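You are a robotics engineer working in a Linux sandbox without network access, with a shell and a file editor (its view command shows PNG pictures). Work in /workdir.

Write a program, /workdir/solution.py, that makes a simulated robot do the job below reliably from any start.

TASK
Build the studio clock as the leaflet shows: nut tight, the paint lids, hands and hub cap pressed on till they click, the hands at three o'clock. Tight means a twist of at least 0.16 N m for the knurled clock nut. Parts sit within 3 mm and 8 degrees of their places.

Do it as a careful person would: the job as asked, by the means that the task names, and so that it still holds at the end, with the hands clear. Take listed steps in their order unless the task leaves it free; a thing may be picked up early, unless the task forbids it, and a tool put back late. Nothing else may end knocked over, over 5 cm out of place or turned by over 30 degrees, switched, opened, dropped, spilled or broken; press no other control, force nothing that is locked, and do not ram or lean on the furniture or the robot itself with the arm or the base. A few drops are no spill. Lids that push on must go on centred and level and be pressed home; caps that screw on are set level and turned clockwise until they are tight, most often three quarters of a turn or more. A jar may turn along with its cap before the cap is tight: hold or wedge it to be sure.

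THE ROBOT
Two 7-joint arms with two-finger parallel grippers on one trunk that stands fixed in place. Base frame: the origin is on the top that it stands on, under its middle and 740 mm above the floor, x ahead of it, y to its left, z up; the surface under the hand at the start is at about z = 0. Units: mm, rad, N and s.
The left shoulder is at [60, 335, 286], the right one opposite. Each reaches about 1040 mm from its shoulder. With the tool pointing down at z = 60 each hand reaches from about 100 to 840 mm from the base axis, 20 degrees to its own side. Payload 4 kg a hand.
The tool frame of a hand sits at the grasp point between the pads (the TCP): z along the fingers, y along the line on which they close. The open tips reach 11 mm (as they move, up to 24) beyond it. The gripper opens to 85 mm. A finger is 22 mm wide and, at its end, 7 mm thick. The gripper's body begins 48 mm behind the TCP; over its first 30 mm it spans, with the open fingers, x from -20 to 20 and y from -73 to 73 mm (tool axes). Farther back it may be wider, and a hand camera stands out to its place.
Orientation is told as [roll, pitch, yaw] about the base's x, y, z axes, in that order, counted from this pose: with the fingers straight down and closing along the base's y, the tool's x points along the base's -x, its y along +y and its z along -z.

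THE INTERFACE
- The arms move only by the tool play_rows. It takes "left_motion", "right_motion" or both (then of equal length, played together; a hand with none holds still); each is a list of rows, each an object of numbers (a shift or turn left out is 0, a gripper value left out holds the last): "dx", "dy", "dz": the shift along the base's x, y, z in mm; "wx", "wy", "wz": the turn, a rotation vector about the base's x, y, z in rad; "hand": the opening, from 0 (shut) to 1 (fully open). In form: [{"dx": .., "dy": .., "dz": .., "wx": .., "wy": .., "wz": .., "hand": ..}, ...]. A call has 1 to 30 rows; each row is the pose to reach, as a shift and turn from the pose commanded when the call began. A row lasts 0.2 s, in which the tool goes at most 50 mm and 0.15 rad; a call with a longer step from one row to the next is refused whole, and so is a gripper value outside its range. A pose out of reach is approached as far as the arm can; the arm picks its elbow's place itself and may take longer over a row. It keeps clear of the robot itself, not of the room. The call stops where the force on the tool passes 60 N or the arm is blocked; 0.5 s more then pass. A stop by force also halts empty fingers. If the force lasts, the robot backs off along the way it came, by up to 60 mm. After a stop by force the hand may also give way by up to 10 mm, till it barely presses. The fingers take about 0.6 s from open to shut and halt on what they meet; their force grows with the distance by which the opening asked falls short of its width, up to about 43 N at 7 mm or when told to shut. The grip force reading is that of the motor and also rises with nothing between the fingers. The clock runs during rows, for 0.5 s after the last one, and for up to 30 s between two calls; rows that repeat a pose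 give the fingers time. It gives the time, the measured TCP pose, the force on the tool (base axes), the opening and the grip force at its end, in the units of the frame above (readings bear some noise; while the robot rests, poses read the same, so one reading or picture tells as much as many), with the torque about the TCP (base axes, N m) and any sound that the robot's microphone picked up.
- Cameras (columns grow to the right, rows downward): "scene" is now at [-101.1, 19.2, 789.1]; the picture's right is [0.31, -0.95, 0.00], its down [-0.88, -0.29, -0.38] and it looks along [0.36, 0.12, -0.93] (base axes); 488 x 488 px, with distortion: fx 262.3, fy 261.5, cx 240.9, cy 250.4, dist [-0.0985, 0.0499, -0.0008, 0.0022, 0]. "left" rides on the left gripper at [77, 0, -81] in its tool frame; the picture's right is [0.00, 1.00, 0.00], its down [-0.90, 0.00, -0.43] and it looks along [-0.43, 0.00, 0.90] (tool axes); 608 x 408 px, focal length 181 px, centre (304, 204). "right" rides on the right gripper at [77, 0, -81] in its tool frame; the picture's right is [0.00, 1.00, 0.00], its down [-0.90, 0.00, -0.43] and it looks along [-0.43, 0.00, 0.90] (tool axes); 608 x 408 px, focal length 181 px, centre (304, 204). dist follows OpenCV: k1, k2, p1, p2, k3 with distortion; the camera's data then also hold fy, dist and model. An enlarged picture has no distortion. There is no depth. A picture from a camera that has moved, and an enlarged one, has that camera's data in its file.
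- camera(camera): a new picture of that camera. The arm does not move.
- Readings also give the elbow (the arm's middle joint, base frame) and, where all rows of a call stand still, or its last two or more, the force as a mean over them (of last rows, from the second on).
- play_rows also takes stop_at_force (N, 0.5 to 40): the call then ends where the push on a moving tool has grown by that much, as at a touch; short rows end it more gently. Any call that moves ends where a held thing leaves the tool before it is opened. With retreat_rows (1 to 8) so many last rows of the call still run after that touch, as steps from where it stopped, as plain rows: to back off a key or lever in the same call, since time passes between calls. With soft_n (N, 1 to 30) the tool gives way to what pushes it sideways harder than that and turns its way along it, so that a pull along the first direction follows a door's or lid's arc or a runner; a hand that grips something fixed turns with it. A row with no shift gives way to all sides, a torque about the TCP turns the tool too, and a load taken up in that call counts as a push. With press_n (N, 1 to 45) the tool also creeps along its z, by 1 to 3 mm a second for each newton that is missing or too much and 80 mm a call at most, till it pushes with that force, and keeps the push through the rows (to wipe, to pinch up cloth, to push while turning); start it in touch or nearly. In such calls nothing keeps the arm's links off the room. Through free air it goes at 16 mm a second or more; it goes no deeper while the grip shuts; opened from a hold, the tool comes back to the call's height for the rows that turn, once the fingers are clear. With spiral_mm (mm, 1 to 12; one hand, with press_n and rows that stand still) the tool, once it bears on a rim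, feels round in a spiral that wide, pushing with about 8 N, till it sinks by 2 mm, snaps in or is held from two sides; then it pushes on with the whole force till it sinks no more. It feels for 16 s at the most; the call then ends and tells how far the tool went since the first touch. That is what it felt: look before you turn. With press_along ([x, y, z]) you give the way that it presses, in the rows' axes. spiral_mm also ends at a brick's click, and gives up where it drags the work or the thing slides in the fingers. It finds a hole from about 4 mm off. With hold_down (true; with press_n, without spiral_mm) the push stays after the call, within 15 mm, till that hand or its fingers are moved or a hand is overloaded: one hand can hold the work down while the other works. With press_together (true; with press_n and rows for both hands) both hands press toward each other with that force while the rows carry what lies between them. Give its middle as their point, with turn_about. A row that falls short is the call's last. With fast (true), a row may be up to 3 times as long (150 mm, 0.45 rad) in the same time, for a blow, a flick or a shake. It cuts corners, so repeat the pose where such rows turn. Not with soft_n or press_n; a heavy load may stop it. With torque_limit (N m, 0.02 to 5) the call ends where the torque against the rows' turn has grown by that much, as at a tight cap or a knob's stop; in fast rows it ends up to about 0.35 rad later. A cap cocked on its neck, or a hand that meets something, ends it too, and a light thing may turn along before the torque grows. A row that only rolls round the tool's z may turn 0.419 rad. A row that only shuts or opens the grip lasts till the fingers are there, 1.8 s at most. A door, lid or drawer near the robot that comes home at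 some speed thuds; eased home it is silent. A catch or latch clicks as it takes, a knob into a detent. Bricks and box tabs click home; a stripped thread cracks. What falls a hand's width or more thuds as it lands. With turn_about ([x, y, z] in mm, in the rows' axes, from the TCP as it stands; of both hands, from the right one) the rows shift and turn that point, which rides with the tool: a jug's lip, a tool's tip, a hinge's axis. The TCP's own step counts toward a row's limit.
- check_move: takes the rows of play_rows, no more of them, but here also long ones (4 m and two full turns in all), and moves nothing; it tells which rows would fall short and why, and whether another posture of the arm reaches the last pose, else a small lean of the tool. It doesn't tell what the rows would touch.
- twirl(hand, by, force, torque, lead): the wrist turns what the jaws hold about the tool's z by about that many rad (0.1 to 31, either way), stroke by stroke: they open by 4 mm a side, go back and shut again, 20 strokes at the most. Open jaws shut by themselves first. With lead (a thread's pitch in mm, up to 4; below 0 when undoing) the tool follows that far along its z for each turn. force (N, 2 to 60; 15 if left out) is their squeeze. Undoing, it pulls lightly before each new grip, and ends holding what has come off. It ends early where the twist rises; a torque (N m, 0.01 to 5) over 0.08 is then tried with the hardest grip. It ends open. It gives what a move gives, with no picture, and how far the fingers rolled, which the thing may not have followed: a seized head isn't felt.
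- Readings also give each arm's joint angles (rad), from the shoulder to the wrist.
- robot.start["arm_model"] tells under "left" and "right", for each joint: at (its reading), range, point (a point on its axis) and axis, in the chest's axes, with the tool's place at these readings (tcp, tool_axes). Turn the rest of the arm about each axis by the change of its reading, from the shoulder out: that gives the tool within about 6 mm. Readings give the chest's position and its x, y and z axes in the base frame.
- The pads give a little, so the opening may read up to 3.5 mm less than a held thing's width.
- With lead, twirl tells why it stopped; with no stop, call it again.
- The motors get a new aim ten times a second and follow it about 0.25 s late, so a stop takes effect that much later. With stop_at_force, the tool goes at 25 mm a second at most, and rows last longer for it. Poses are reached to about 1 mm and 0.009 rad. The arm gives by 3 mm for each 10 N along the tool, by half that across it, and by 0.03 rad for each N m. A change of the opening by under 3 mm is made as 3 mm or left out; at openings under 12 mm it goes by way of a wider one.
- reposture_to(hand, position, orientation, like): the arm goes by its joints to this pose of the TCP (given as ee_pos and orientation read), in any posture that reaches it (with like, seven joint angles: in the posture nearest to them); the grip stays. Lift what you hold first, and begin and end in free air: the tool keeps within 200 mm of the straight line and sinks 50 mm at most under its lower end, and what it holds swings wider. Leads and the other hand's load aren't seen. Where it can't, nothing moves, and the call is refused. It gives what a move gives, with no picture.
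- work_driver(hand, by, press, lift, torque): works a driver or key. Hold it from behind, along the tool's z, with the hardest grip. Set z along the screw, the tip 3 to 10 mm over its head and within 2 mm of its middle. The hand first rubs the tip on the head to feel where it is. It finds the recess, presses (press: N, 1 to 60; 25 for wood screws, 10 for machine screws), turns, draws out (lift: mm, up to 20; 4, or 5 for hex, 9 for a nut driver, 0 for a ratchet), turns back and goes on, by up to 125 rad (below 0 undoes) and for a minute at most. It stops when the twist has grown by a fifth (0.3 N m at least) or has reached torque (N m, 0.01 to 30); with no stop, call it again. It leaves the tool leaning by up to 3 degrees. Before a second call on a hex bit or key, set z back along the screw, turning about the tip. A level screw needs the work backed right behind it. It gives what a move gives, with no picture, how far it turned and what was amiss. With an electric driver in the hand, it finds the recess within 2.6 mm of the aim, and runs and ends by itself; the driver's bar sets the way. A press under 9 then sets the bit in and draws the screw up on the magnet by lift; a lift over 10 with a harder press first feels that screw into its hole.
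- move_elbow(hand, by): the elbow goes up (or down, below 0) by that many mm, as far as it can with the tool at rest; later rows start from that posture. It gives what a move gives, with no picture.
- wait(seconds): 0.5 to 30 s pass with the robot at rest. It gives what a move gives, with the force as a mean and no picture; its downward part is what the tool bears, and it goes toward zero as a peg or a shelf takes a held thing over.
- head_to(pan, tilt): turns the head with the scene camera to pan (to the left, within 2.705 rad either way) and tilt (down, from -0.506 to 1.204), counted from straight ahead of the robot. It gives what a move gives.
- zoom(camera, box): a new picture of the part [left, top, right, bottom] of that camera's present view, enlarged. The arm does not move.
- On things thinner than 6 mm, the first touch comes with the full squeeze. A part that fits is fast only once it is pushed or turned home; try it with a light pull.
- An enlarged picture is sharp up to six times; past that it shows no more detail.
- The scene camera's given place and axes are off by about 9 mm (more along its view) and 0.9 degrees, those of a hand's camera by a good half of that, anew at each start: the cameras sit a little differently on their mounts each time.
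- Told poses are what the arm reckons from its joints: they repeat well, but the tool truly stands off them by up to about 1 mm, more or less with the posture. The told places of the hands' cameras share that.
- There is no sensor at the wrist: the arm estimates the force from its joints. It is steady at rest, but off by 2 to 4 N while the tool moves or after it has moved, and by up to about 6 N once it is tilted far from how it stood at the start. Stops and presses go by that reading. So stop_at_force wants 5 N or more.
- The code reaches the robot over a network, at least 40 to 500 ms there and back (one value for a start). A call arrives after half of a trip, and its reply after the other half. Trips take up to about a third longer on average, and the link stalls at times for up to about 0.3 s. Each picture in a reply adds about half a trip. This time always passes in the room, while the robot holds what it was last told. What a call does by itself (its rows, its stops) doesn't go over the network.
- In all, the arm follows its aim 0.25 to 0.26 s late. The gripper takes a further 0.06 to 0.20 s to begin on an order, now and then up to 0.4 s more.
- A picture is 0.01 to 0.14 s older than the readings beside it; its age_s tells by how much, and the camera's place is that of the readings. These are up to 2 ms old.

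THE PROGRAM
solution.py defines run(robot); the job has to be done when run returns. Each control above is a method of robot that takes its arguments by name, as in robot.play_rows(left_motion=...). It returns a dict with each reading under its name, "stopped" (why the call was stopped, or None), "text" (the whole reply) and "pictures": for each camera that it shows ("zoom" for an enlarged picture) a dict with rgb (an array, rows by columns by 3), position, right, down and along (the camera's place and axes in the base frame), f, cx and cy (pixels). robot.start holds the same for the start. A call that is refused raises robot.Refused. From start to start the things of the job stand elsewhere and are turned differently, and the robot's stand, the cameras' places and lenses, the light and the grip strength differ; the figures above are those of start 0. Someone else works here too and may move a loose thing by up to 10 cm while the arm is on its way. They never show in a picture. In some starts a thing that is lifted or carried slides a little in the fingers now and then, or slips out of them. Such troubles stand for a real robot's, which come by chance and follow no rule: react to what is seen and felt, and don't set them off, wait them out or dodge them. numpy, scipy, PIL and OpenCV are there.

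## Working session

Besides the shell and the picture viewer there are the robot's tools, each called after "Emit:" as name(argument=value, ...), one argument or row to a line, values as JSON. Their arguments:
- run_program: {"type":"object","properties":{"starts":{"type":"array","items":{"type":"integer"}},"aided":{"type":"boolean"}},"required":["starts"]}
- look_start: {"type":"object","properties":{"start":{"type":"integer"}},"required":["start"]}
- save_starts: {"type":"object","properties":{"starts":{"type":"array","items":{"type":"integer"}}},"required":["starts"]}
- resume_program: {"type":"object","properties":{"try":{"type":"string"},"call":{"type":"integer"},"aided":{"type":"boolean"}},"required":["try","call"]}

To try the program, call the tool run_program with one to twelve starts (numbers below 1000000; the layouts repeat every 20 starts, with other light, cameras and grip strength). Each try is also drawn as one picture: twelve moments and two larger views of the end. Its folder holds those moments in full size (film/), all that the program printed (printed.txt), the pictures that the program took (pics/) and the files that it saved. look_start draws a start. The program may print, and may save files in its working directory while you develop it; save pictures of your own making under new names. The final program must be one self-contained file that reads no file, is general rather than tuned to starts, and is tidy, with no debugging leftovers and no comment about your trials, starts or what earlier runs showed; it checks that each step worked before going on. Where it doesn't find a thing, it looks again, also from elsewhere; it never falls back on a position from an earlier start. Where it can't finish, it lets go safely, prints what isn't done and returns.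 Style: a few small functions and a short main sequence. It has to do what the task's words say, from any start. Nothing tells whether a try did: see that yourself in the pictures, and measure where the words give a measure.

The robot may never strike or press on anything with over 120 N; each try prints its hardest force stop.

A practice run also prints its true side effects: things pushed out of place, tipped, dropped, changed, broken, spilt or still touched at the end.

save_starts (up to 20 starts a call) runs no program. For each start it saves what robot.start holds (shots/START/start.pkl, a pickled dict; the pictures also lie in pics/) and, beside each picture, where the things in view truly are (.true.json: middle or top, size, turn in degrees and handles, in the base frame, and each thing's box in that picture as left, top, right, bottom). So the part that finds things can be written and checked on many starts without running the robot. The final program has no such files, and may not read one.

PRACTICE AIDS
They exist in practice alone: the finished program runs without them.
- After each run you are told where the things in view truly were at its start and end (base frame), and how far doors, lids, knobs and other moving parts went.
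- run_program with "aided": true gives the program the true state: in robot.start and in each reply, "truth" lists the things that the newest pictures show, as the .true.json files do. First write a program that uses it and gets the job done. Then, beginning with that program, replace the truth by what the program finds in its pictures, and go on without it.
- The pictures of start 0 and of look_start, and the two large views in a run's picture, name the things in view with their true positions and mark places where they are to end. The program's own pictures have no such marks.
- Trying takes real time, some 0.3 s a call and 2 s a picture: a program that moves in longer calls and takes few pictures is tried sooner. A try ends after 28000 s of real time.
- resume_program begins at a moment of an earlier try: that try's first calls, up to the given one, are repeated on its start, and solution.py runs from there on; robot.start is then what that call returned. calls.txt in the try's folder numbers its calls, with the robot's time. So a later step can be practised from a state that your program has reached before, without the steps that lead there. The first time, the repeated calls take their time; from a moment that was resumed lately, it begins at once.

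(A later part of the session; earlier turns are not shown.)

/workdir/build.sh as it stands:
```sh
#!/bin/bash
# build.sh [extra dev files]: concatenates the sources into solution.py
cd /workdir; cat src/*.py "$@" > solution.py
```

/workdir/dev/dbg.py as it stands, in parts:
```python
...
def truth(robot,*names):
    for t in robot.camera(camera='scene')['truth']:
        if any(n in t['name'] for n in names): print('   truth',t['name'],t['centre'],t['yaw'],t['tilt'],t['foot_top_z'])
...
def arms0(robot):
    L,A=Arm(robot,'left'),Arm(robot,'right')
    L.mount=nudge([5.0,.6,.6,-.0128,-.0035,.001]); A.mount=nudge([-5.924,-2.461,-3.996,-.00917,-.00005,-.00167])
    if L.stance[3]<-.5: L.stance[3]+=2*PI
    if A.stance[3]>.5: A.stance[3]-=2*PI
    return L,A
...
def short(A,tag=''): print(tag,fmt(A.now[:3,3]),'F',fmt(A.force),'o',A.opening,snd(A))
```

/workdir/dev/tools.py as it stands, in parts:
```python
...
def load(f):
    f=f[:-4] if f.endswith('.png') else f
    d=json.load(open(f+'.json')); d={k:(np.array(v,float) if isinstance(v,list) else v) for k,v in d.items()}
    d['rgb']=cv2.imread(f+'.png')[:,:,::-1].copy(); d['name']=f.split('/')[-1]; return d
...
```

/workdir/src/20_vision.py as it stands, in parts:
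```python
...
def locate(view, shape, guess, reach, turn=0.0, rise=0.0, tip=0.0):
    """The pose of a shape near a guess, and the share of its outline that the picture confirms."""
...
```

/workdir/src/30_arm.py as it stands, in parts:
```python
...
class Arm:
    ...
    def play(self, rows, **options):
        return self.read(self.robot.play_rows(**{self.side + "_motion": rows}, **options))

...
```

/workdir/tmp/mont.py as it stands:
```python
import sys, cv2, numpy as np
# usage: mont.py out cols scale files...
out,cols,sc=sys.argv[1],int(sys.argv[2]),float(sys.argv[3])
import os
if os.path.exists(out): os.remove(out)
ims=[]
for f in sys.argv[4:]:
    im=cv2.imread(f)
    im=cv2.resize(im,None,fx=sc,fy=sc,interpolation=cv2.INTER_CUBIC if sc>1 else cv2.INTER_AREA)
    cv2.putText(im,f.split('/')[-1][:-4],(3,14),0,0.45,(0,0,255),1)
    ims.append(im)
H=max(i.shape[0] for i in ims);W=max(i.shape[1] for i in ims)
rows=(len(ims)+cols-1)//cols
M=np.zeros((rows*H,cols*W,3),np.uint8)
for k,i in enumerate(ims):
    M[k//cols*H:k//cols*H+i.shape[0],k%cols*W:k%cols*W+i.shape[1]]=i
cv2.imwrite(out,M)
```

Emit:
resume_program(
  try="028_start0",
  call=317,
  aided=true,
)

```text
start 0: the program ran to its end; ended at 613 s after 54 calls; force stops 0; side effects: none; picture: runs/029_start0/film.png
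truly, at the start (base frame, mm): clock back middle [269.0, 181.0, 15.0], turned 96.0 degrees; clock movement middle [465.0, -249.0, 31.0], turned -164.0 degrees; rubber gasket middle [240.0, -10.0, 17.0], turned -90.0 degrees; wooden palette middle [317.0, 469.0, 34.0], turned 17.0 degrees; brass washer middle [290.0, -10.0, 17.0], turned -90.0 degrees; knurled clock nut middle [331.0, 14.0, 13.0], turned 11.0 degrees; yellow paint lid middle [146.0, 33.0, 11.0], turned -41.0 degrees; orange paint lid middle [179.0, -164.0, 11.0], turned 160.0 degrees; red paint lid middle [356.0, -208.0, 11.0], turned 40.0 degrees; pink paint lid middle [365.0, -90.0, 11.0], turned -104.0 degrees; purple paint lid middle [206.0, -248.0, 11.0], turned -165.0 degrees; blue paint lid middle [347.0, -157.0, 11.0], turned -76.0 degrees; teal paint lid middle [191.0, 27.0, 11.0], turned -101.0 degrees; green paint lid middle [416.0, -96.0, 11.0], turned -118.0 degrees; brown paint lid middle [217.0, -116.0, 11.0], turned -62.0 degrees; black paint lid middle [417.0, -161.0, 11.0], turned -83.0 degrees
truly, at the end (base frame, mm): clock back middle [269.0, 182.0, 15.0], turned 42.0 degrees; clock movement middle [266.0, 187.0, 35.0], turned 42.0 degrees; wooden palette middle [242.0, 159.0, 26.0], turned 42.0 degrees; knurled clock nut middle [269.0, 183.0, 36.0], turned -8.0 degrees; yellow paint lid middle [146.0, 33.0, 11.0], turned -41.0 degrees; orange paint lid middle [179.0, -164.0, 11.0], turned 160.0 degrees; red paint lid middle [294.0, 259.0, 36.0], turned 116.0 degrees; pink paint lid middle [329.0, 236.0, 36.0], turned -66.0 degrees; purple paint lid middle [206.0, -248.0, 11.0], turned -165.0 degrees; blue paint lid middle [347.0, -157.0, 11.0], turned -76.0 degrees;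 teal paint lid middle [191.0, 27.0, 11.0], turned -101.0 degrees; green paint lid middle [416.0, -96.0, 11.0], turned -118.0 degrees; brown paint lid middle [217.0, -116.0, 11.0], turned -62.0 degrees; black paint lid middle [417.0, -161.0, 11.0], turned -83.0 degrees; grey paint lid middle [322.0, -256.0, 11.0], turned -161.0 degrees; white paint lid middle [260.0, -181.0, 11.0], turned -110.0 degrees
15 [292.1 258.2  70.6] F [-0.5 -4.3 15.6] o 0.0 []
22 [291.8 257.9  69.3] F [-3.  -6.5 21.7] o 0.0 ['heard: snap']
up [291.7 256.6 126.8] F [-0.2 -0.2  0.7] o 0.0 []
   truth clock back [269.0, 182.0, 15.0] 42.0 0 [0.0, 30.0]
   truth red paint lid [293.0, 258.0, 36.0] 116.0 0 [25.0, 46.0]
  see hour [ 374.65  -32.57    8.   -153.1     0.  ] 0.77
grip [374.9 -32.3  33.7] F [-0.6 -1.3  2.6] o 16.3 []
held [269.4  181.19  78.    42.8    0.06] [268.64 180.47  78.    43.42   0.06] 0.8333333333333334
pal [268.66 181.69  21.51  42.5    0.03] 0.9196428571428571
nut [269.11 182.42  31.5    0.     0.  ] 0.7241379310344828
shaft [268.66 181.69   4.     0.     0.  ] 0.0
above [269.  182.5  79.9] F [-1.4 -0.9  3.8] o 16.3 []
8 [269.3 182.8  70.3] F [-0.8 -3.   4.1] o 16.3 []
14 [269.3 182.9  70.2] F [-2.  -6.  13.6] o 16.3 []
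20 [269.3 183.1  70.1] F [-1.7 -7.6 19.9] o 16.3 []
28 [269.4 183.2  69.8] F [ -3.  -10.8  28.7] o 16.3 []
  see min [432.02  12.98   8.   -89.74   0.  ] 0.83
grip [432.1  13.2  33.7] F [-0.4 -0.9  2.4] o 14.3 []
held [268.44 182.45  77.9  132.74   0.21] [268.02 182.18  77.9  132.84   0.21] 0.7419354838709677
pal [268.39 182.51  21.32  42.35   0.19] 0.8246445497630331
nut [268.88 181.63  31.5    0.     0.  ] 0.2857142857142857
shaft [268.39 182.51   4.     0.     0.  ] 0.0
above [269.2 181.7  93.1] F [ 0.3 -0.6  4.1] o 14.3 []
8 [269.2 182.3  85.1] F [ 0.1 -0.2  4.1] o 14.3 []
14 [269.7 182.7  78.9] F [-1.7 -2.  14.5] o 14.3 []
20 [269.8 182.9  78.8] F [-2.5 -3.8 19.9] o 14.3 []
28 [269.7 182.9  78. ] F [-4.  -7.2 28.4] o 14.3 ['heard: snap, snap']
  see cap [ 486.82 -100.59    0.    -85.94    0.  ] 1.0
grip [ 486.3 -100.4   26.2] F [ 0.  -0.8  2.4] o 13.3 []
held [ 268.45  182.46   78.4  -100.78    0.29] [ 268.46  182.65   78.4  -100.78    0.29] 0.68
pal [268.88 181.96  21.48  42.31   0.06] 0.9227272727272727
nut [269.11 182.55  31.5    0.     0.  ] 0.3333333333333333
shaft [269.36 182.74   4.     0.     0.  ] 0.12
above [269.4 182.9  93.5] F [-0.5 -0.5  3. ] o 13.3 []
8 [269.6 183.3  87.5] F [-1.8 -2.6  7.7] o 13.3 []
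14 [269.8 183.7  87.2] F [-2.2 -4.5 14.2] o 13.3 []
20 [269.5 183.6  86.2] F [-2.1 -5.4 20.3] o 12.9 ['heard: snap']
```

```bash
cd /workdir; ls runs/029_start0/pics/*.png | xargs -n1 basename | tr '\n' ' '; F=($(ls runs/029_start0/pics/*zoom.png)); python3 - <<'E'
import cv2,glob,numpy as np
Z=sorted(glob.glob('runs/029_start0/pics/*zoom.png')); V=sorted(glob.glob('runs/029_start0/v*.jpg'))
fs=[V[1],Z[2],Z[3],V[3],Z[6],Z[7],V[5],Z[10],Z[12]]
ims=[cv2.resize(cv2.imread(f),(608,408),interpolation=cv2.INTER_AREA) for f in fs]
cv2.imwrite('tmp/a.png',np.vstack([np.hstack(ims[i:i+3]) for i in (0,3,6)]))
E
```

```text
377_scene.png 382_scene.png 384_zoom.png 389_zoom.png 391_zoom.png 397_zoom.png 401_zoom.png 406_zoom.png 408_zoom.png 414_zoom.png 419_zoom.png 423_zoom.png 425_zoom.png 429_zoom.png 433_zoom.png 
```

View /workdir/tmp/a.png

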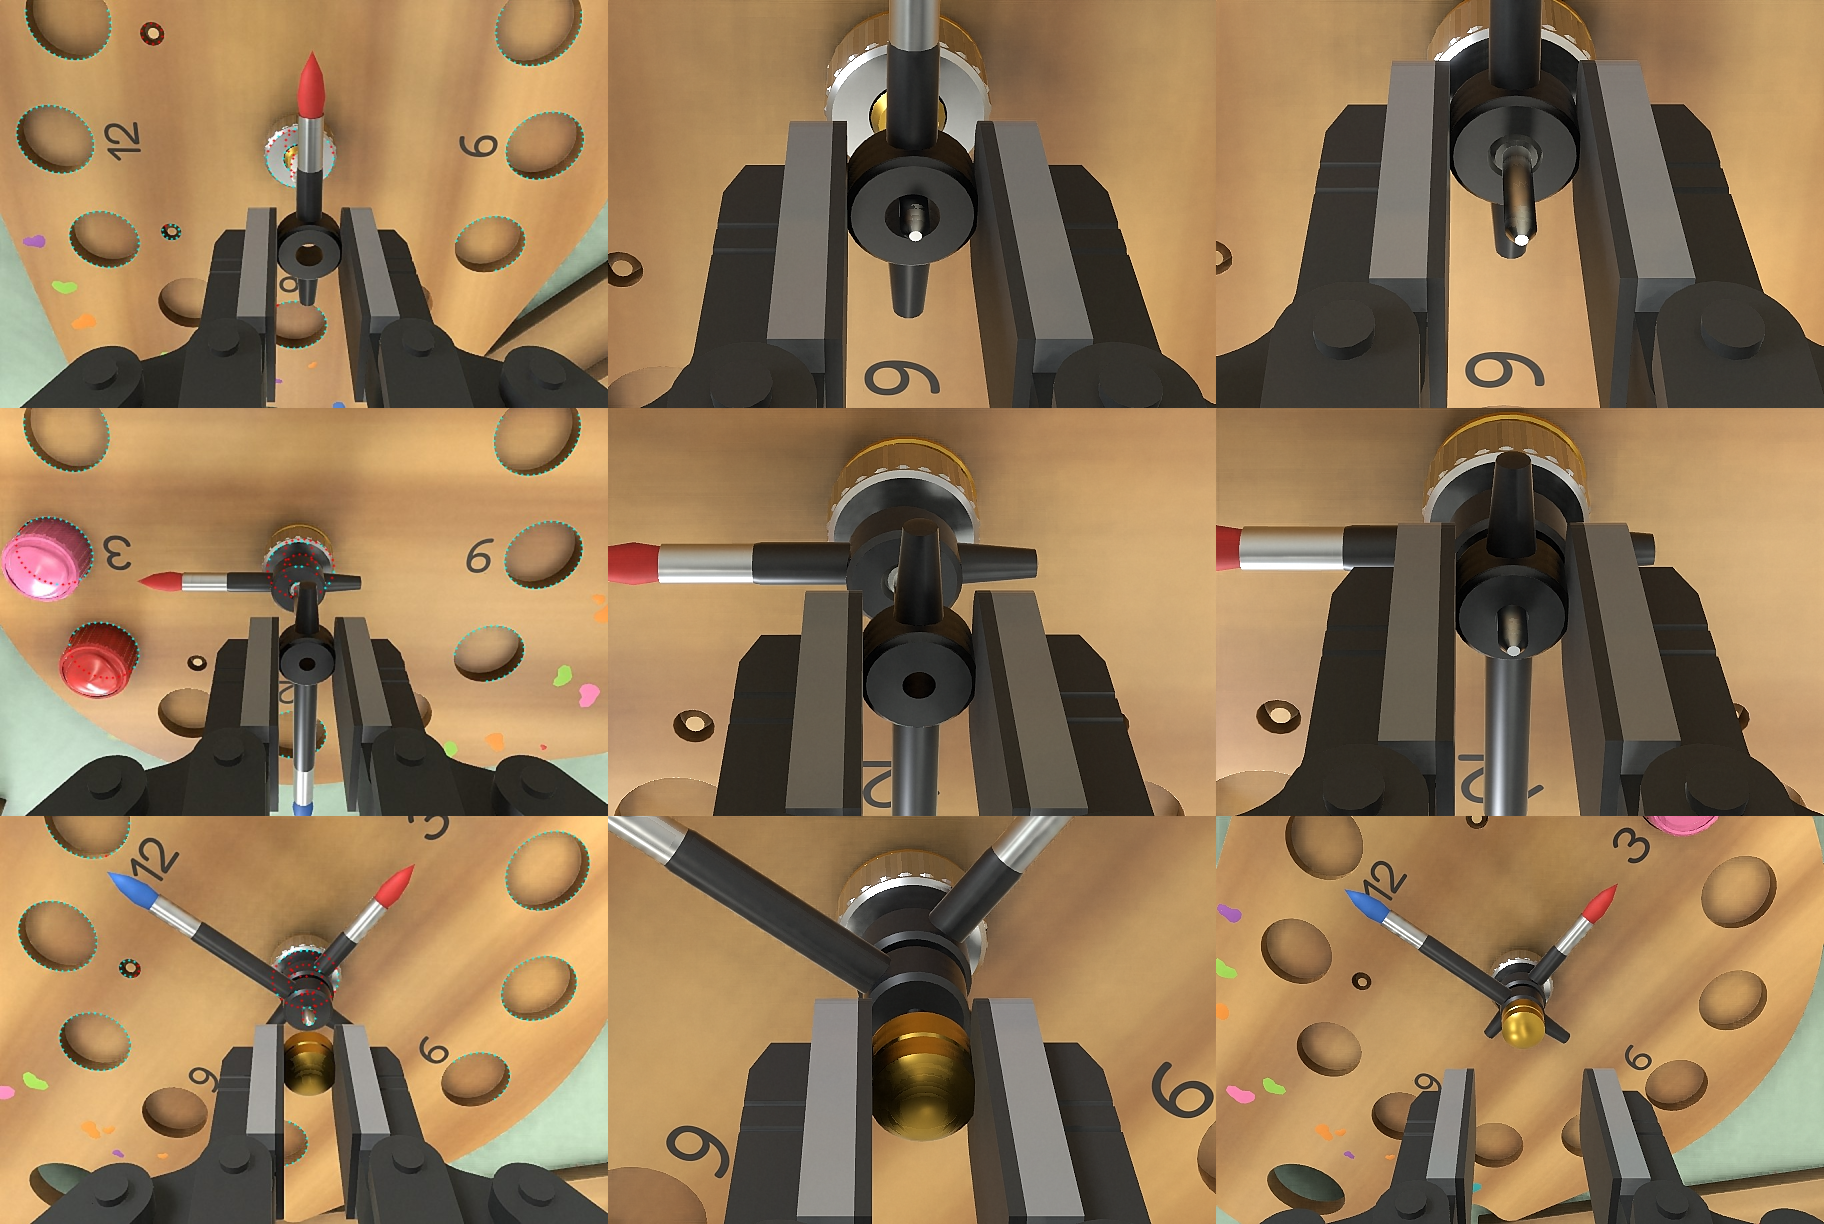

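```bash
cd /workdir
grep -n zoom runs/029_start0/calls.txt | sed -n 1,4p
cat > dev/e20.py <<'E'
def run(robot):
    L,A=arms0(robot)
    for f in (8,14,20,26,32):
        A.play([{}]*10,press_n=f,soft_n=2); short(A,f); print(A.reply['right_orientation'])
        if 'heard' in A.reply['text']: break
    truth(robot,'back')
E
./build.sh dev/dbg.py dev/e20.py
```

```text
8:8 12.8 s zoom
14:14 23.2 s zoom
25:25 41.4 s zoom
29:29 49.3 s zoom
```

```bash
cd /workdir; sed -n 318,345p runs/029_start0/calls.txt | tr '\n' ';'
```

```text
318 514.9 s play_rows;319 516.9 s play_rows;320 519.0 s play_rows;321 520.2 s play_rows;322 520.5 s camera;323 523.9 s play_rows;324 524.3 s zoom;325 526.6 s play_rows;326 528.0 s play_rows;327 533.4 s play_rows;328 535.7 s play_rows;329 536.0 s zoom;330 538.7 s play_rows;331 539.0 s zoom;332 541.6 s play_rows;333 544.0 s play_rows;334 546.5 s play_rows;335 548.9 s play_rows;336 549.3 s zoom;337 551.1 s play_rows;338 552.4 s play_rows;339 555.4 s play_rows;340 555.7 s zoom;341 558.0 s play_rows;342 559.4 s play_rows;343 564.9 s play_rows;344 566.3 s play_rows;345 566.7 s zoom;
```

Emit:
resume_program(
  try="029_start0",
  call=331,
  aided=true,
)

```text
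start 0: the program ran to its end; ended at 554 s after 6 calls; force stops 0; side effects: clock nut is still touched; clock hour is still touched; picture: runs/030_start0/film.png
truly, at the start (base frame, mm): clock back middle [269.0, 181.0, 15.0], turned 96.0 degrees; clock movement middle [465.0, -249.0, 31.0], turned -164.0 degrees; rubber gasket middle [240.0, -10.0, 17.0], turned -90.0 degrees; wooden palette middle [317.0, 469.0, 34.0], turned 17.0 degrees; brass washer middle [290.0, -10.0, 17.0], turned -90.0 degrees; knurled clock nut middle [331.0, 14.0, 13.0], turned 11.0 degrees; yellow paint lid middle [146.0, 33.0, 11.0], turned -41.0 degrees; orange paint lid middle [179.0, -164.0, 11.0], turned 160.0 degrees; red paint lid middle [356.0, -208.0, 11.0], turned 40.0 degrees; pink paint lid middle [365.0, -90.0, 11.0], turned -104.0 degrees; purple paint lid middle [206.0, -248.0, 11.0], turned -165.0 degrees; blue paint lid middle [347.0, -157.0, 11.0], turned -76.0 degrees; teal paint lid middle [191.0, 27.0, 11.0], turned -101.0 degrees; green paint lid middle [416.0, -96.0, 11.0], turned -118.0 degrees; brown paint lid middle [217.0, -116.0, 11.0], turned -62.0 degrees; black paint lid middle [417.0, -161.0, 11.0], turned -83.0 degrees
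truly, at the end (base frame, mm): clock back middle [269.0, 182.0, 15.0], turned 42.0 degrees; clock movement middle [265.0, 187.0, 35.0], turned 42.0 degrees; wooden palette middle [242.0, 158.0, 26.0], turned 42.0 degrees; brass washer middle [269.0, 182.0, 31.0], turned -19.0 degrees; knurled clock nut middle [269.0, 183.0, 36.0], turned -8.0 degrees; yellow paint lid middle [146.0, 33.0, 11.0], turned -41.0 degrees; orange paint lid middle [179.0, -164.0, 11.0], turned 160.0 degrees; red paint lid middle [293.0, 258.0, 36.0], turned 116.0 degrees; pink paint lid middle [328.0, 236.0, 36.0], turned -66.0 degrees; purple paint lid middle [206.0, -248.0, 11.0], turned -165.0 degrees; blue paint lid middle [347.0, -157.0, 11.0], turned -76.0 degrees; teal paint lid middle [191.0, 27.0, 11.0], turned -101.0 degrees; green paint lid middle [416.0, -96.0, 11.0], turned -118.0 degrees; brown paint lid middle [217.0, -116.0, 11.0], turned -62.0 degrees; black paint lid middle [417.0, -161.0, 11.0], turned -83.0 degrees; grey paint lid middle [322.0, -256.0, 11.0], turned -161.0 degrees
8 [269.2 183.2  69.4] F [-0.1 -2.1  4.8] o 16.0 []
[0.01, -0.005, -2.419]
14 [269.5 183.4  69.1] F [ 0.1 -1.8 13.7] o 16.0 []
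[0.007, -0.013, -2.426]
20 [269.5 183.4  69. ] F [ 0.3 -1.8 19.6] o 16.0 []
[0.007, -0.011, -2.426]
26 [269.7 183.3  68.9] F [ 0.2 -2.5 25.6] o 16.0 []
[0.005, -0.005, -2.426]
32 [269.8 183.1  65.4] F [-0.5 -1.6 30.2] o 16.0 ['heard: snap']
[0.0, -0.011, -2.438]
   truth clock back [269.0, 182.0, 15.0] 42.0 0 [0.0, 30.0]
```

```bash
cd /workdir
python3 - <<'E'
import json,glob,numpy as np,pickle
for k in range(20):
    T={}
    for f in glob.glob(f'shots/{k}/pics/*.true.json'):
        d=json.load(open(f))
        for t in (d if isinstance(d,list) else d['things']): T[t['name']]=t
    def g(n,off=0):
        t=[v for m,v in T.items() if n in m]
        if not t: return '?'
        t=t[0]; c=np.array(t['centre'][:2])+off*np.array([np.cos(np.radians(t['yaw'])),np.sin(np.radians(t['yaw']))]); return f"({c[0]:.0f},{c[1]:.0f};{t['yaw']:.0f})"
    L=np.array([v['centre'][:2] for m,v in T.items() if 'lid' in m])
    dL=np.linalg.norm(L-[60,335],axis=1); dR=np.linalg.norm(L-[60,-335],axis=1); D=np.linalg.norm(L[:,None]-L,axis=2)+np.eye(len(L))*999
    print(k,'B',g('back'),'P',g('palette',35),'M',g('movement'),'G',g('gasket'),'W',g('washer'),'N',g('nut'),'lids x',L[:,0].min(),L[:,0].max(),'y',L[:,1].min(),L[:,1].max(),f'dL {dL.min():.0f}-{dL.max():.0f} dR {dR.min():.0f}-{dR.max():.0f} gap {D.min():.0f}')
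E
python3 tmp/mont.py tmp/a.png 4 1 shots/{1,3,6,12,13,16,18,19}/pics/000_scene.png
```

```text
0 B (269,181;96) P (350,479;17) M (465,-249;-164) G (240,-10;-90) W (290,-10;-90) N (331,14;11) lids x 146.0 417.0 y -248.0 33.0 dL 314-618 dR 170-429 gap 45
1 B (228,162;-10) P (350,464;12) M (531,-337;68) G (228,-40;-93) W (278,-42;-93) N (327,-18;-137) lids x 125.0 478.0 y -359.0 -38.0 dL 380-727 dR 84-455 gap 53
2 B (290,256;140) P (293,551;-12) M (569,-76;-99) G (240,40;-90) W (290,40;-90) N (337,40;-90) lids x 113.0 462.0 y -177.0 -39.0 dL 380-571 dR 204-484 gap 45
3 B (301,399;156) P (230,725;18) M (10,132;55) G (190,190;-90) W (240,190;-90) N (287,190;-90) lids x 78.0 440.0 y -33.0 108.0 dL 272-474 dR 341-542 gap 41
4 B (293,301;169) P (341,603;-2) M (497,-18;139) G (129,105;-92) W (179,103;-92) N (223,127;125) lids x 151.0 458.0 y -175.0 58.0 dL 329-613 dR 194-559 gap 46
5 B (297,248;-64) P (310,520;-7) M (496,-143;103) G (226,38;-87) W (275,41;-87) N (337,2;-110) lids x 110.0 485.0 y -201.0 11.0 dL 328-622 dR 257-497 gap 46
6 B (241,215;-169) P (280,518;1) M (629,-180;-173) G (171,6;-94) W (221,2;-94) N (210,46;-35) lids x 119.0 474.0 y -282.0 -18.0 dL 358-643 dR 152-476 gap 48
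7 B (267,279;-109) P (372,548;1) M (507,-45;142) G (132,53;-88) W ? N (184,11;110) lids x 100.0 486.0 y -249.0 36.0 dL 390-638 dR 255-565 gap 52
8 B (243,162;27) P (353,466;-14) M (430,-307;-45) G (200,-55;-90) W (250,-56;-90) N (249,-95;59) lids x 70.0 470.0 y -283.0 -136.0 dL 495-685 dR 127-437 gap 45
9 B (324,220;158) P (352,503;-1) M (432,-325;74) G (229,17;-89) W (279,18;-89) N (326,19;-89) lids x 146.0 462.0 y -252.0 55.0 dL 304-640 dR 176-483 gap 57
10 B (266,307;-82) P (321,554;3) M (501,-125;-172) G (158,125;-90) W (208,125;-90) N (255,124;-90) lids x 102.0 477.0 y -182.0 94.0 dL 322-580 dR 181-590 gap 61
11 B (300,218;170) P (287,502;1) M (575,-75;148) G (240,40;-90) W (290,40;-90) N (337,8;-114) lids x 115.0 466.0 y -200.0 15.0 dL 325-602 dR 284-493 gap 51
12 B (202,125;81) P (321,416;8) M (438,49;22) G (240,-60;-90) W (290,-60;-90) N (348,-67;-75) lids x 69.0 535.0 y -324.0 -37.0 dL 393-701 dR 151-521 gap 66
13 B (249,640;121) P (316,979;17) M (560,211;54) G (240,440;-90) W (290,440;-90) N (341,410;-82) lids x 158.0 477.0 y 182.0 361.0 dL 101-417 dR 552-797 gap 48
14 B (333,261;-33) P (424,574;-6) M (554,-65;72) G (216,52;-92) W (266,50;-92) N (317,61;143) lids x 136.0 459.0 y -260.0 0.0 dL 344-629 dR 218-501 gap 55
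15 B (266,281;168) P (341,564;7) M (512,-130;-149) G (218,58;-92) W (268,56;-92) N (315,55;-92) lids x 152.0 512.0 y -279.0 -36.0 dL 417-636 dR 174-538 gap 53
16 B (320,275;160) P (279,561;-22) M (594,-90;-40) G (240,40;-90) W (290,40;-90) N (336,51;-37) lids x 71.0 476.0 y -195.0 -35.0 dL 372-610 dR 147-479 gap 53
17 B (359,284;-109) P (328,564;1) M (497,-110;34) G (214,65;-87) W (264,68;-87) N (321,83;-28) lids x 94.0 420.0 y -257.0 61.0 dL 276-648 dR 230-445 gap 43
18 B (186,149;15) P (375,419;-7) M (430,174;146) G (218,-60;-91) W (268,-61;-91) N (244,-10;149) lids x 162.0 472.0 y -327.0 -78.0 dL 425-699 dR 175-452 gap 50
19 B (267,210;40) P (252,527;5) M (431,-142;-102) G (153,-14;-87) W ? N (250,-9;-87) lids x -29.0 363.0 y -336.0 -92.0 dL 447-699 dR 141-385 gap 53
```

View /workdir/tmp/a.png

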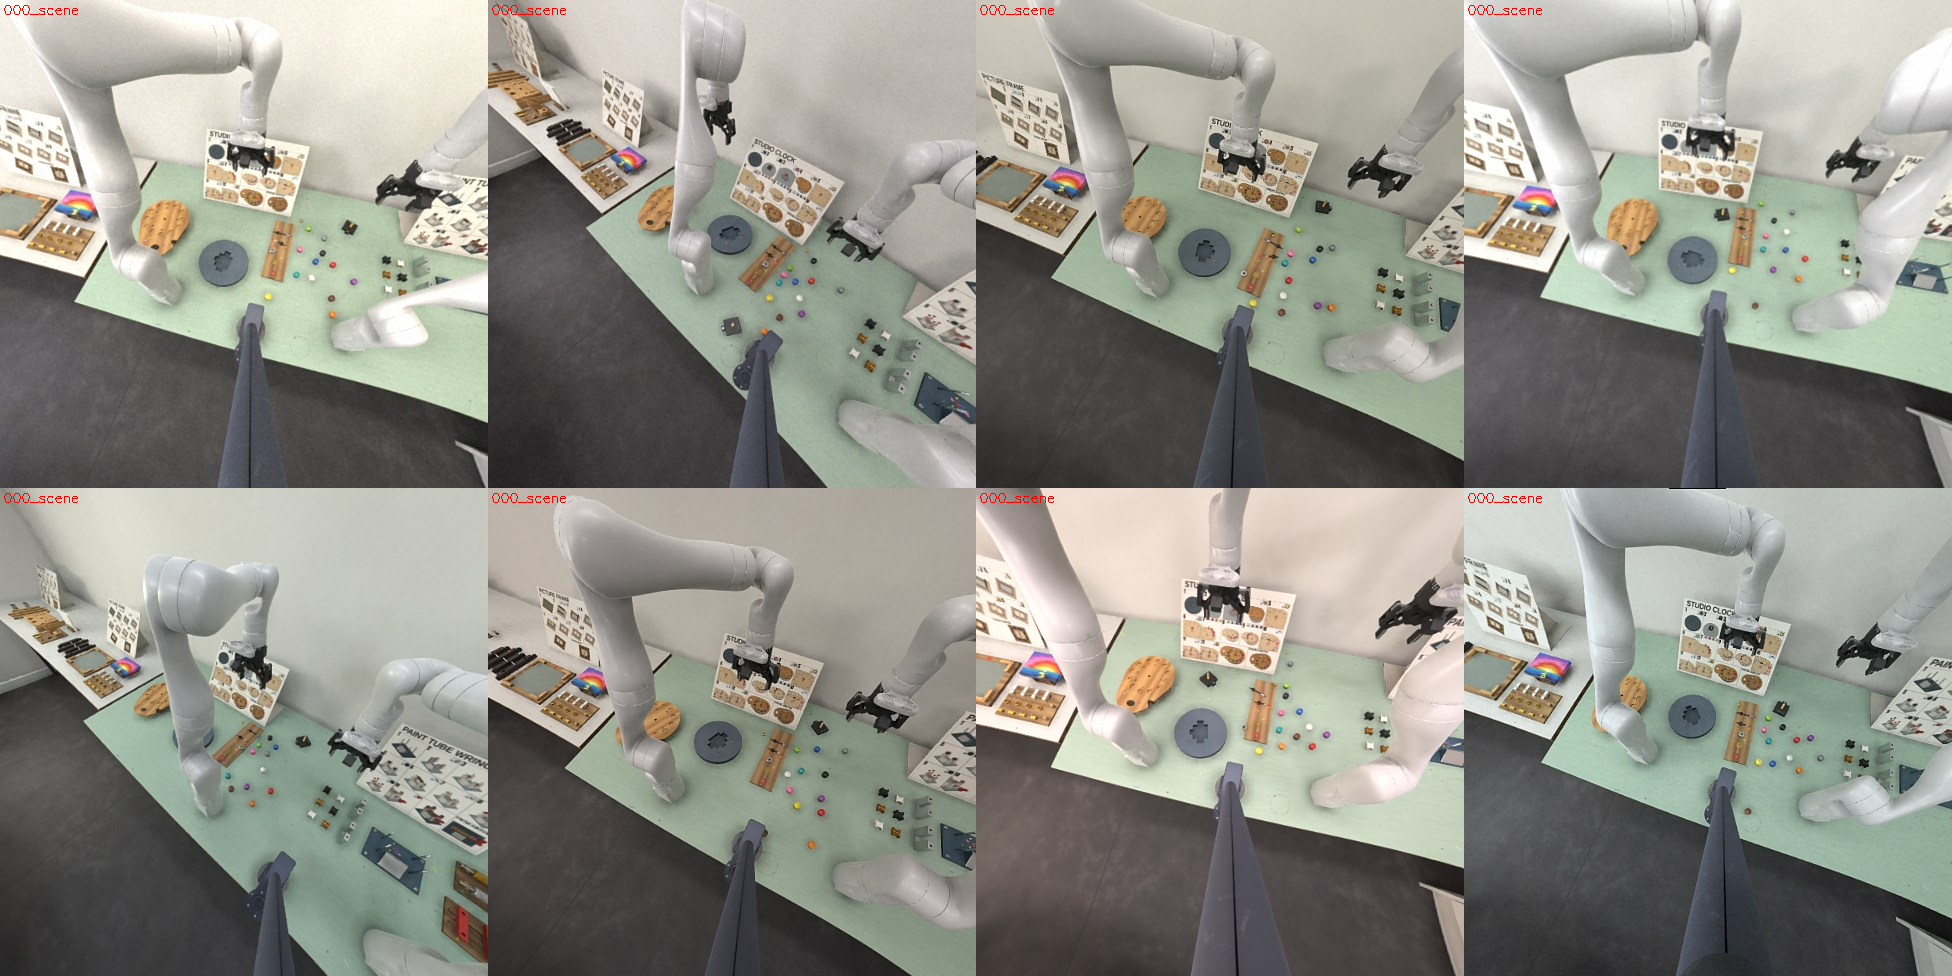

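```bash
cd /workdir
python3 - <<'E'
import pickle,numpy as np
for k in range(20):
    s=pickle.load(open(f'shots/{k}/start.pkl','rb'))
    if k==0: print(list(s)); print([(j['range']) for j in s['arm_model']['left']['joints']] if 'joints' in s['arm_model']['left'] else s['arm_model']['left'])
    o=[]
    for a,sg in (('left',1),('right',-1)):
        p=np.array(s[a+'_ee_pos']); o.append(f"{p.round()} rel {-np.arctan2(p[1]-335*sg,p[0]-60):.2f} q7 {s[a+'_joint angles'][6]:.2f} q3 {s[a+'_joint angles'][2]:.2f} el {s[a+'_elbow'][2]:.0f}")
    print(k,*o,s['chest position'])
E
```

```text
['stopped', 'text', 'time_s', 'left_ee_pos', 'left_orientation', 'left_contact_force', 'left_torque', 'left_opening', 'left_finger_force', 'left_joint angles', 'left_elbow', 'right_ee_pos', 'right_orientation', 'right_contact_force', 'right_torque', 'right_opening', 'right_finger_force', 'right_joint angles', 'right_elbow', 'chest position', 'chest axes', 'head pan, tilt', 'pictures', 'arm_model']
{'at': [-0.05725, 0.31015, -0.64769, 1.56067, 0.18937, 1.33622, 2.52898], 'range': [[-3.05433, 3.05433], [-2.19911, 2.19911], [-3.05433, 3.05433], [0.03491, 2.53073], [-3.05433, 3.05433], [-2.04204, 2.04204], [-3.05433, 3.05433]], 'point': [[60.0, 330.0, -128.3], [59.7, 335.4, 0.0], [123.4, 345.4, 200.4], [184.1, 343.8, 401.9], [346.6, 222.1, 354.4], [430.8, 162.7, 329.6], [430.5, 162.6, 162.1]], 'axis': [[0.0, 0.0, -1.0], [-0.0572, 0.9984, 0.0], [0.3046, 0.0175, 0.9523], [0.528, 0.8291, -0.1841], [0.7958, -0.5587, -0.2338], [0.5744, 0.8186, -0.0011], [-0.0017, -0.0001, -1.0]], 'slides': [False, False, False, False, False, False, False], 'tcp': [430.2, 162.6, 20.1], 'tool_axes': [[-1.0, -0.0007, 0.0017], [-0.0007, 1.0, -0.0001], [-0.0017, -0.0001, -1.0]]}
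0 [430. 162. 306.] rel 0.44 q7 2.53 q3 -0.65 el 688 [ 473. -268.  268.] rel -0.16 q7 2.62 q3 -0.97 el 665 [-0.1, -0.0, 285.7]
1 [445. 119. 305.] rel 0.51 q7 2.46 q3 -0.54 el 679 [ 424. -340.  304.] rel 0.01 q7 2.35 q3 1.35 el 602 [-0.1, 0.1, 285.9]
2 [482. 251. 264.] rel 0.20 q7 2.62 q3 -0.86 el 665 [ 444. -118.  337.] rel -0.51 q7 2.48 q3 -0.52 el 682 [-0.1, 0.0, 285.8]
3 [471. 615. 297.] rel -0.60 q7 -2.37 q3 0.44 el 657 [376.   2. 244.] rel -0.82 q7 2.33 q3 -0.00 el 672 [-0.0, -0.1, 285.7]
4 [455. 298. 299.] rel 0.09 q7 2.57 q3 -1.27 el 658 [ 443. -123.  256.] rel -0.51 q7 2.40 q3 -0.65 el 671 [0.0, -0.1, 285.9]
5 [507. 305. 297.] rel 0.07 q7 2.52 q3 -1.30 el 621 [ 427. -171.  332.] rel -0.42 q7 2.51 q3 -0.81 el 688 [-0.1, -0.1, 285.9]
6 [432. 158. 256.] rel 0.44 q7 2.46 q3 -0.71 el 679 [ 496. -222.  281.] rel -0.25 q7 2.47 q3 -1.04 el 646 [0.0, -0.2, 285.6]
7 [472. 270. 257.] rel 0.16 q7 2.55 q3 -1.06 el 656 [ 433. -153.  296.] rel -0.45 q7 2.47 q3 -0.72 el 683 [-0.0, 0.1, 285.7]
8 [539.  77. 308.] rel 0.49 q7 2.45 q3 -0.54 el 629 [ 427. -337.  329.] rel 0.00 q7 2.42 q3 1.37 el 619 [-0.2, 0.1, 285.8]
9 [430. 161. 286.] rel 0.44 q7 2.48 q3 -0.74 el 683 [ 510. -188.  244.] rel -0.31 q7 2.47 q3 -0.83 el 642 [-0.0, 0.1, 285.9]
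10 [349. 299. 349.] rel 0.12 q7 2.23 q3 1.10 el 630 [454. -77. 339.] rel -0.58 q7 2.47 q3 -0.33 el 674 [0.0, -0.1, 285.7]
11 [473. 266. 306.] rel 0.17 q7 2.62 q3 -1.03 el 668 [ 498. -218.  254.] rel -0.26 q7 2.50 q3 -0.91 el 649 [0.0, -0.1, 285.8]
12 [446. 112. 320.] rel 0.52 q7 2.45 q3 -0.55 el 679 [ 528. -350.  249.] rel 0.03 q7 -2.67 q3 0.98 el 642 [0.2, -0.2, 285.8]
13 [405. 423. 344.] rel -0.25 q7 -2.81 q3 0.46 el 704 [376.  19. 264.] rel -0.84 q7 2.31 q3 -0.01 el 670 [0.0, 0.2, 285.8]
14 [426. 172. 347.] rel 0.42 q7 2.58 q3 -0.64 el 693 [ 498. -218.  256.] rel -0.26 q7 2.49 q3 -0.92 el 649 [0.1, 0.0, 285.7]
15 [472. 269. 266.] rel 0.16 q7 2.15 q3 1.46 el 563 [451. -93. 290.] rel -0.56 q7 2.41 q3 -0.51 el 671 [-0.2, 0.1, 285.7]
16 [419. 188. 303.] rel 0.39 q7 2.62 q3 -0.56 el 695 [ 428. -169.  294.] rel -0.42 q7 2.48 q3 -0.79 el 685 [0.0, -0.1, 285.7]
17 [457. 295. 280.] rel 0.10 q7 2.47 q3 -1.35 el 641 [ 430. -163.  318.] rel -0.44 q7 2.49 q3 -0.78 el 686 [0.1, -0.0, 285.8]
18 [442. 125. 315.] rel 0.50 q7 2.48 q3 -0.53 el 682 [ 513. -393.  291.] rel 0.13 q7 -2.56 q3 1.11 el 647 [0.1, 0.0, 285.7]
19 [451.  88. 249.] rel 0.56 q7 2.42 q3 -0.43 el 667 [ 467. -278.  285.] rel -0.14 q7 2.35 q3 -1.45 el 619 [0.1, -0.0, 285.6]
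```

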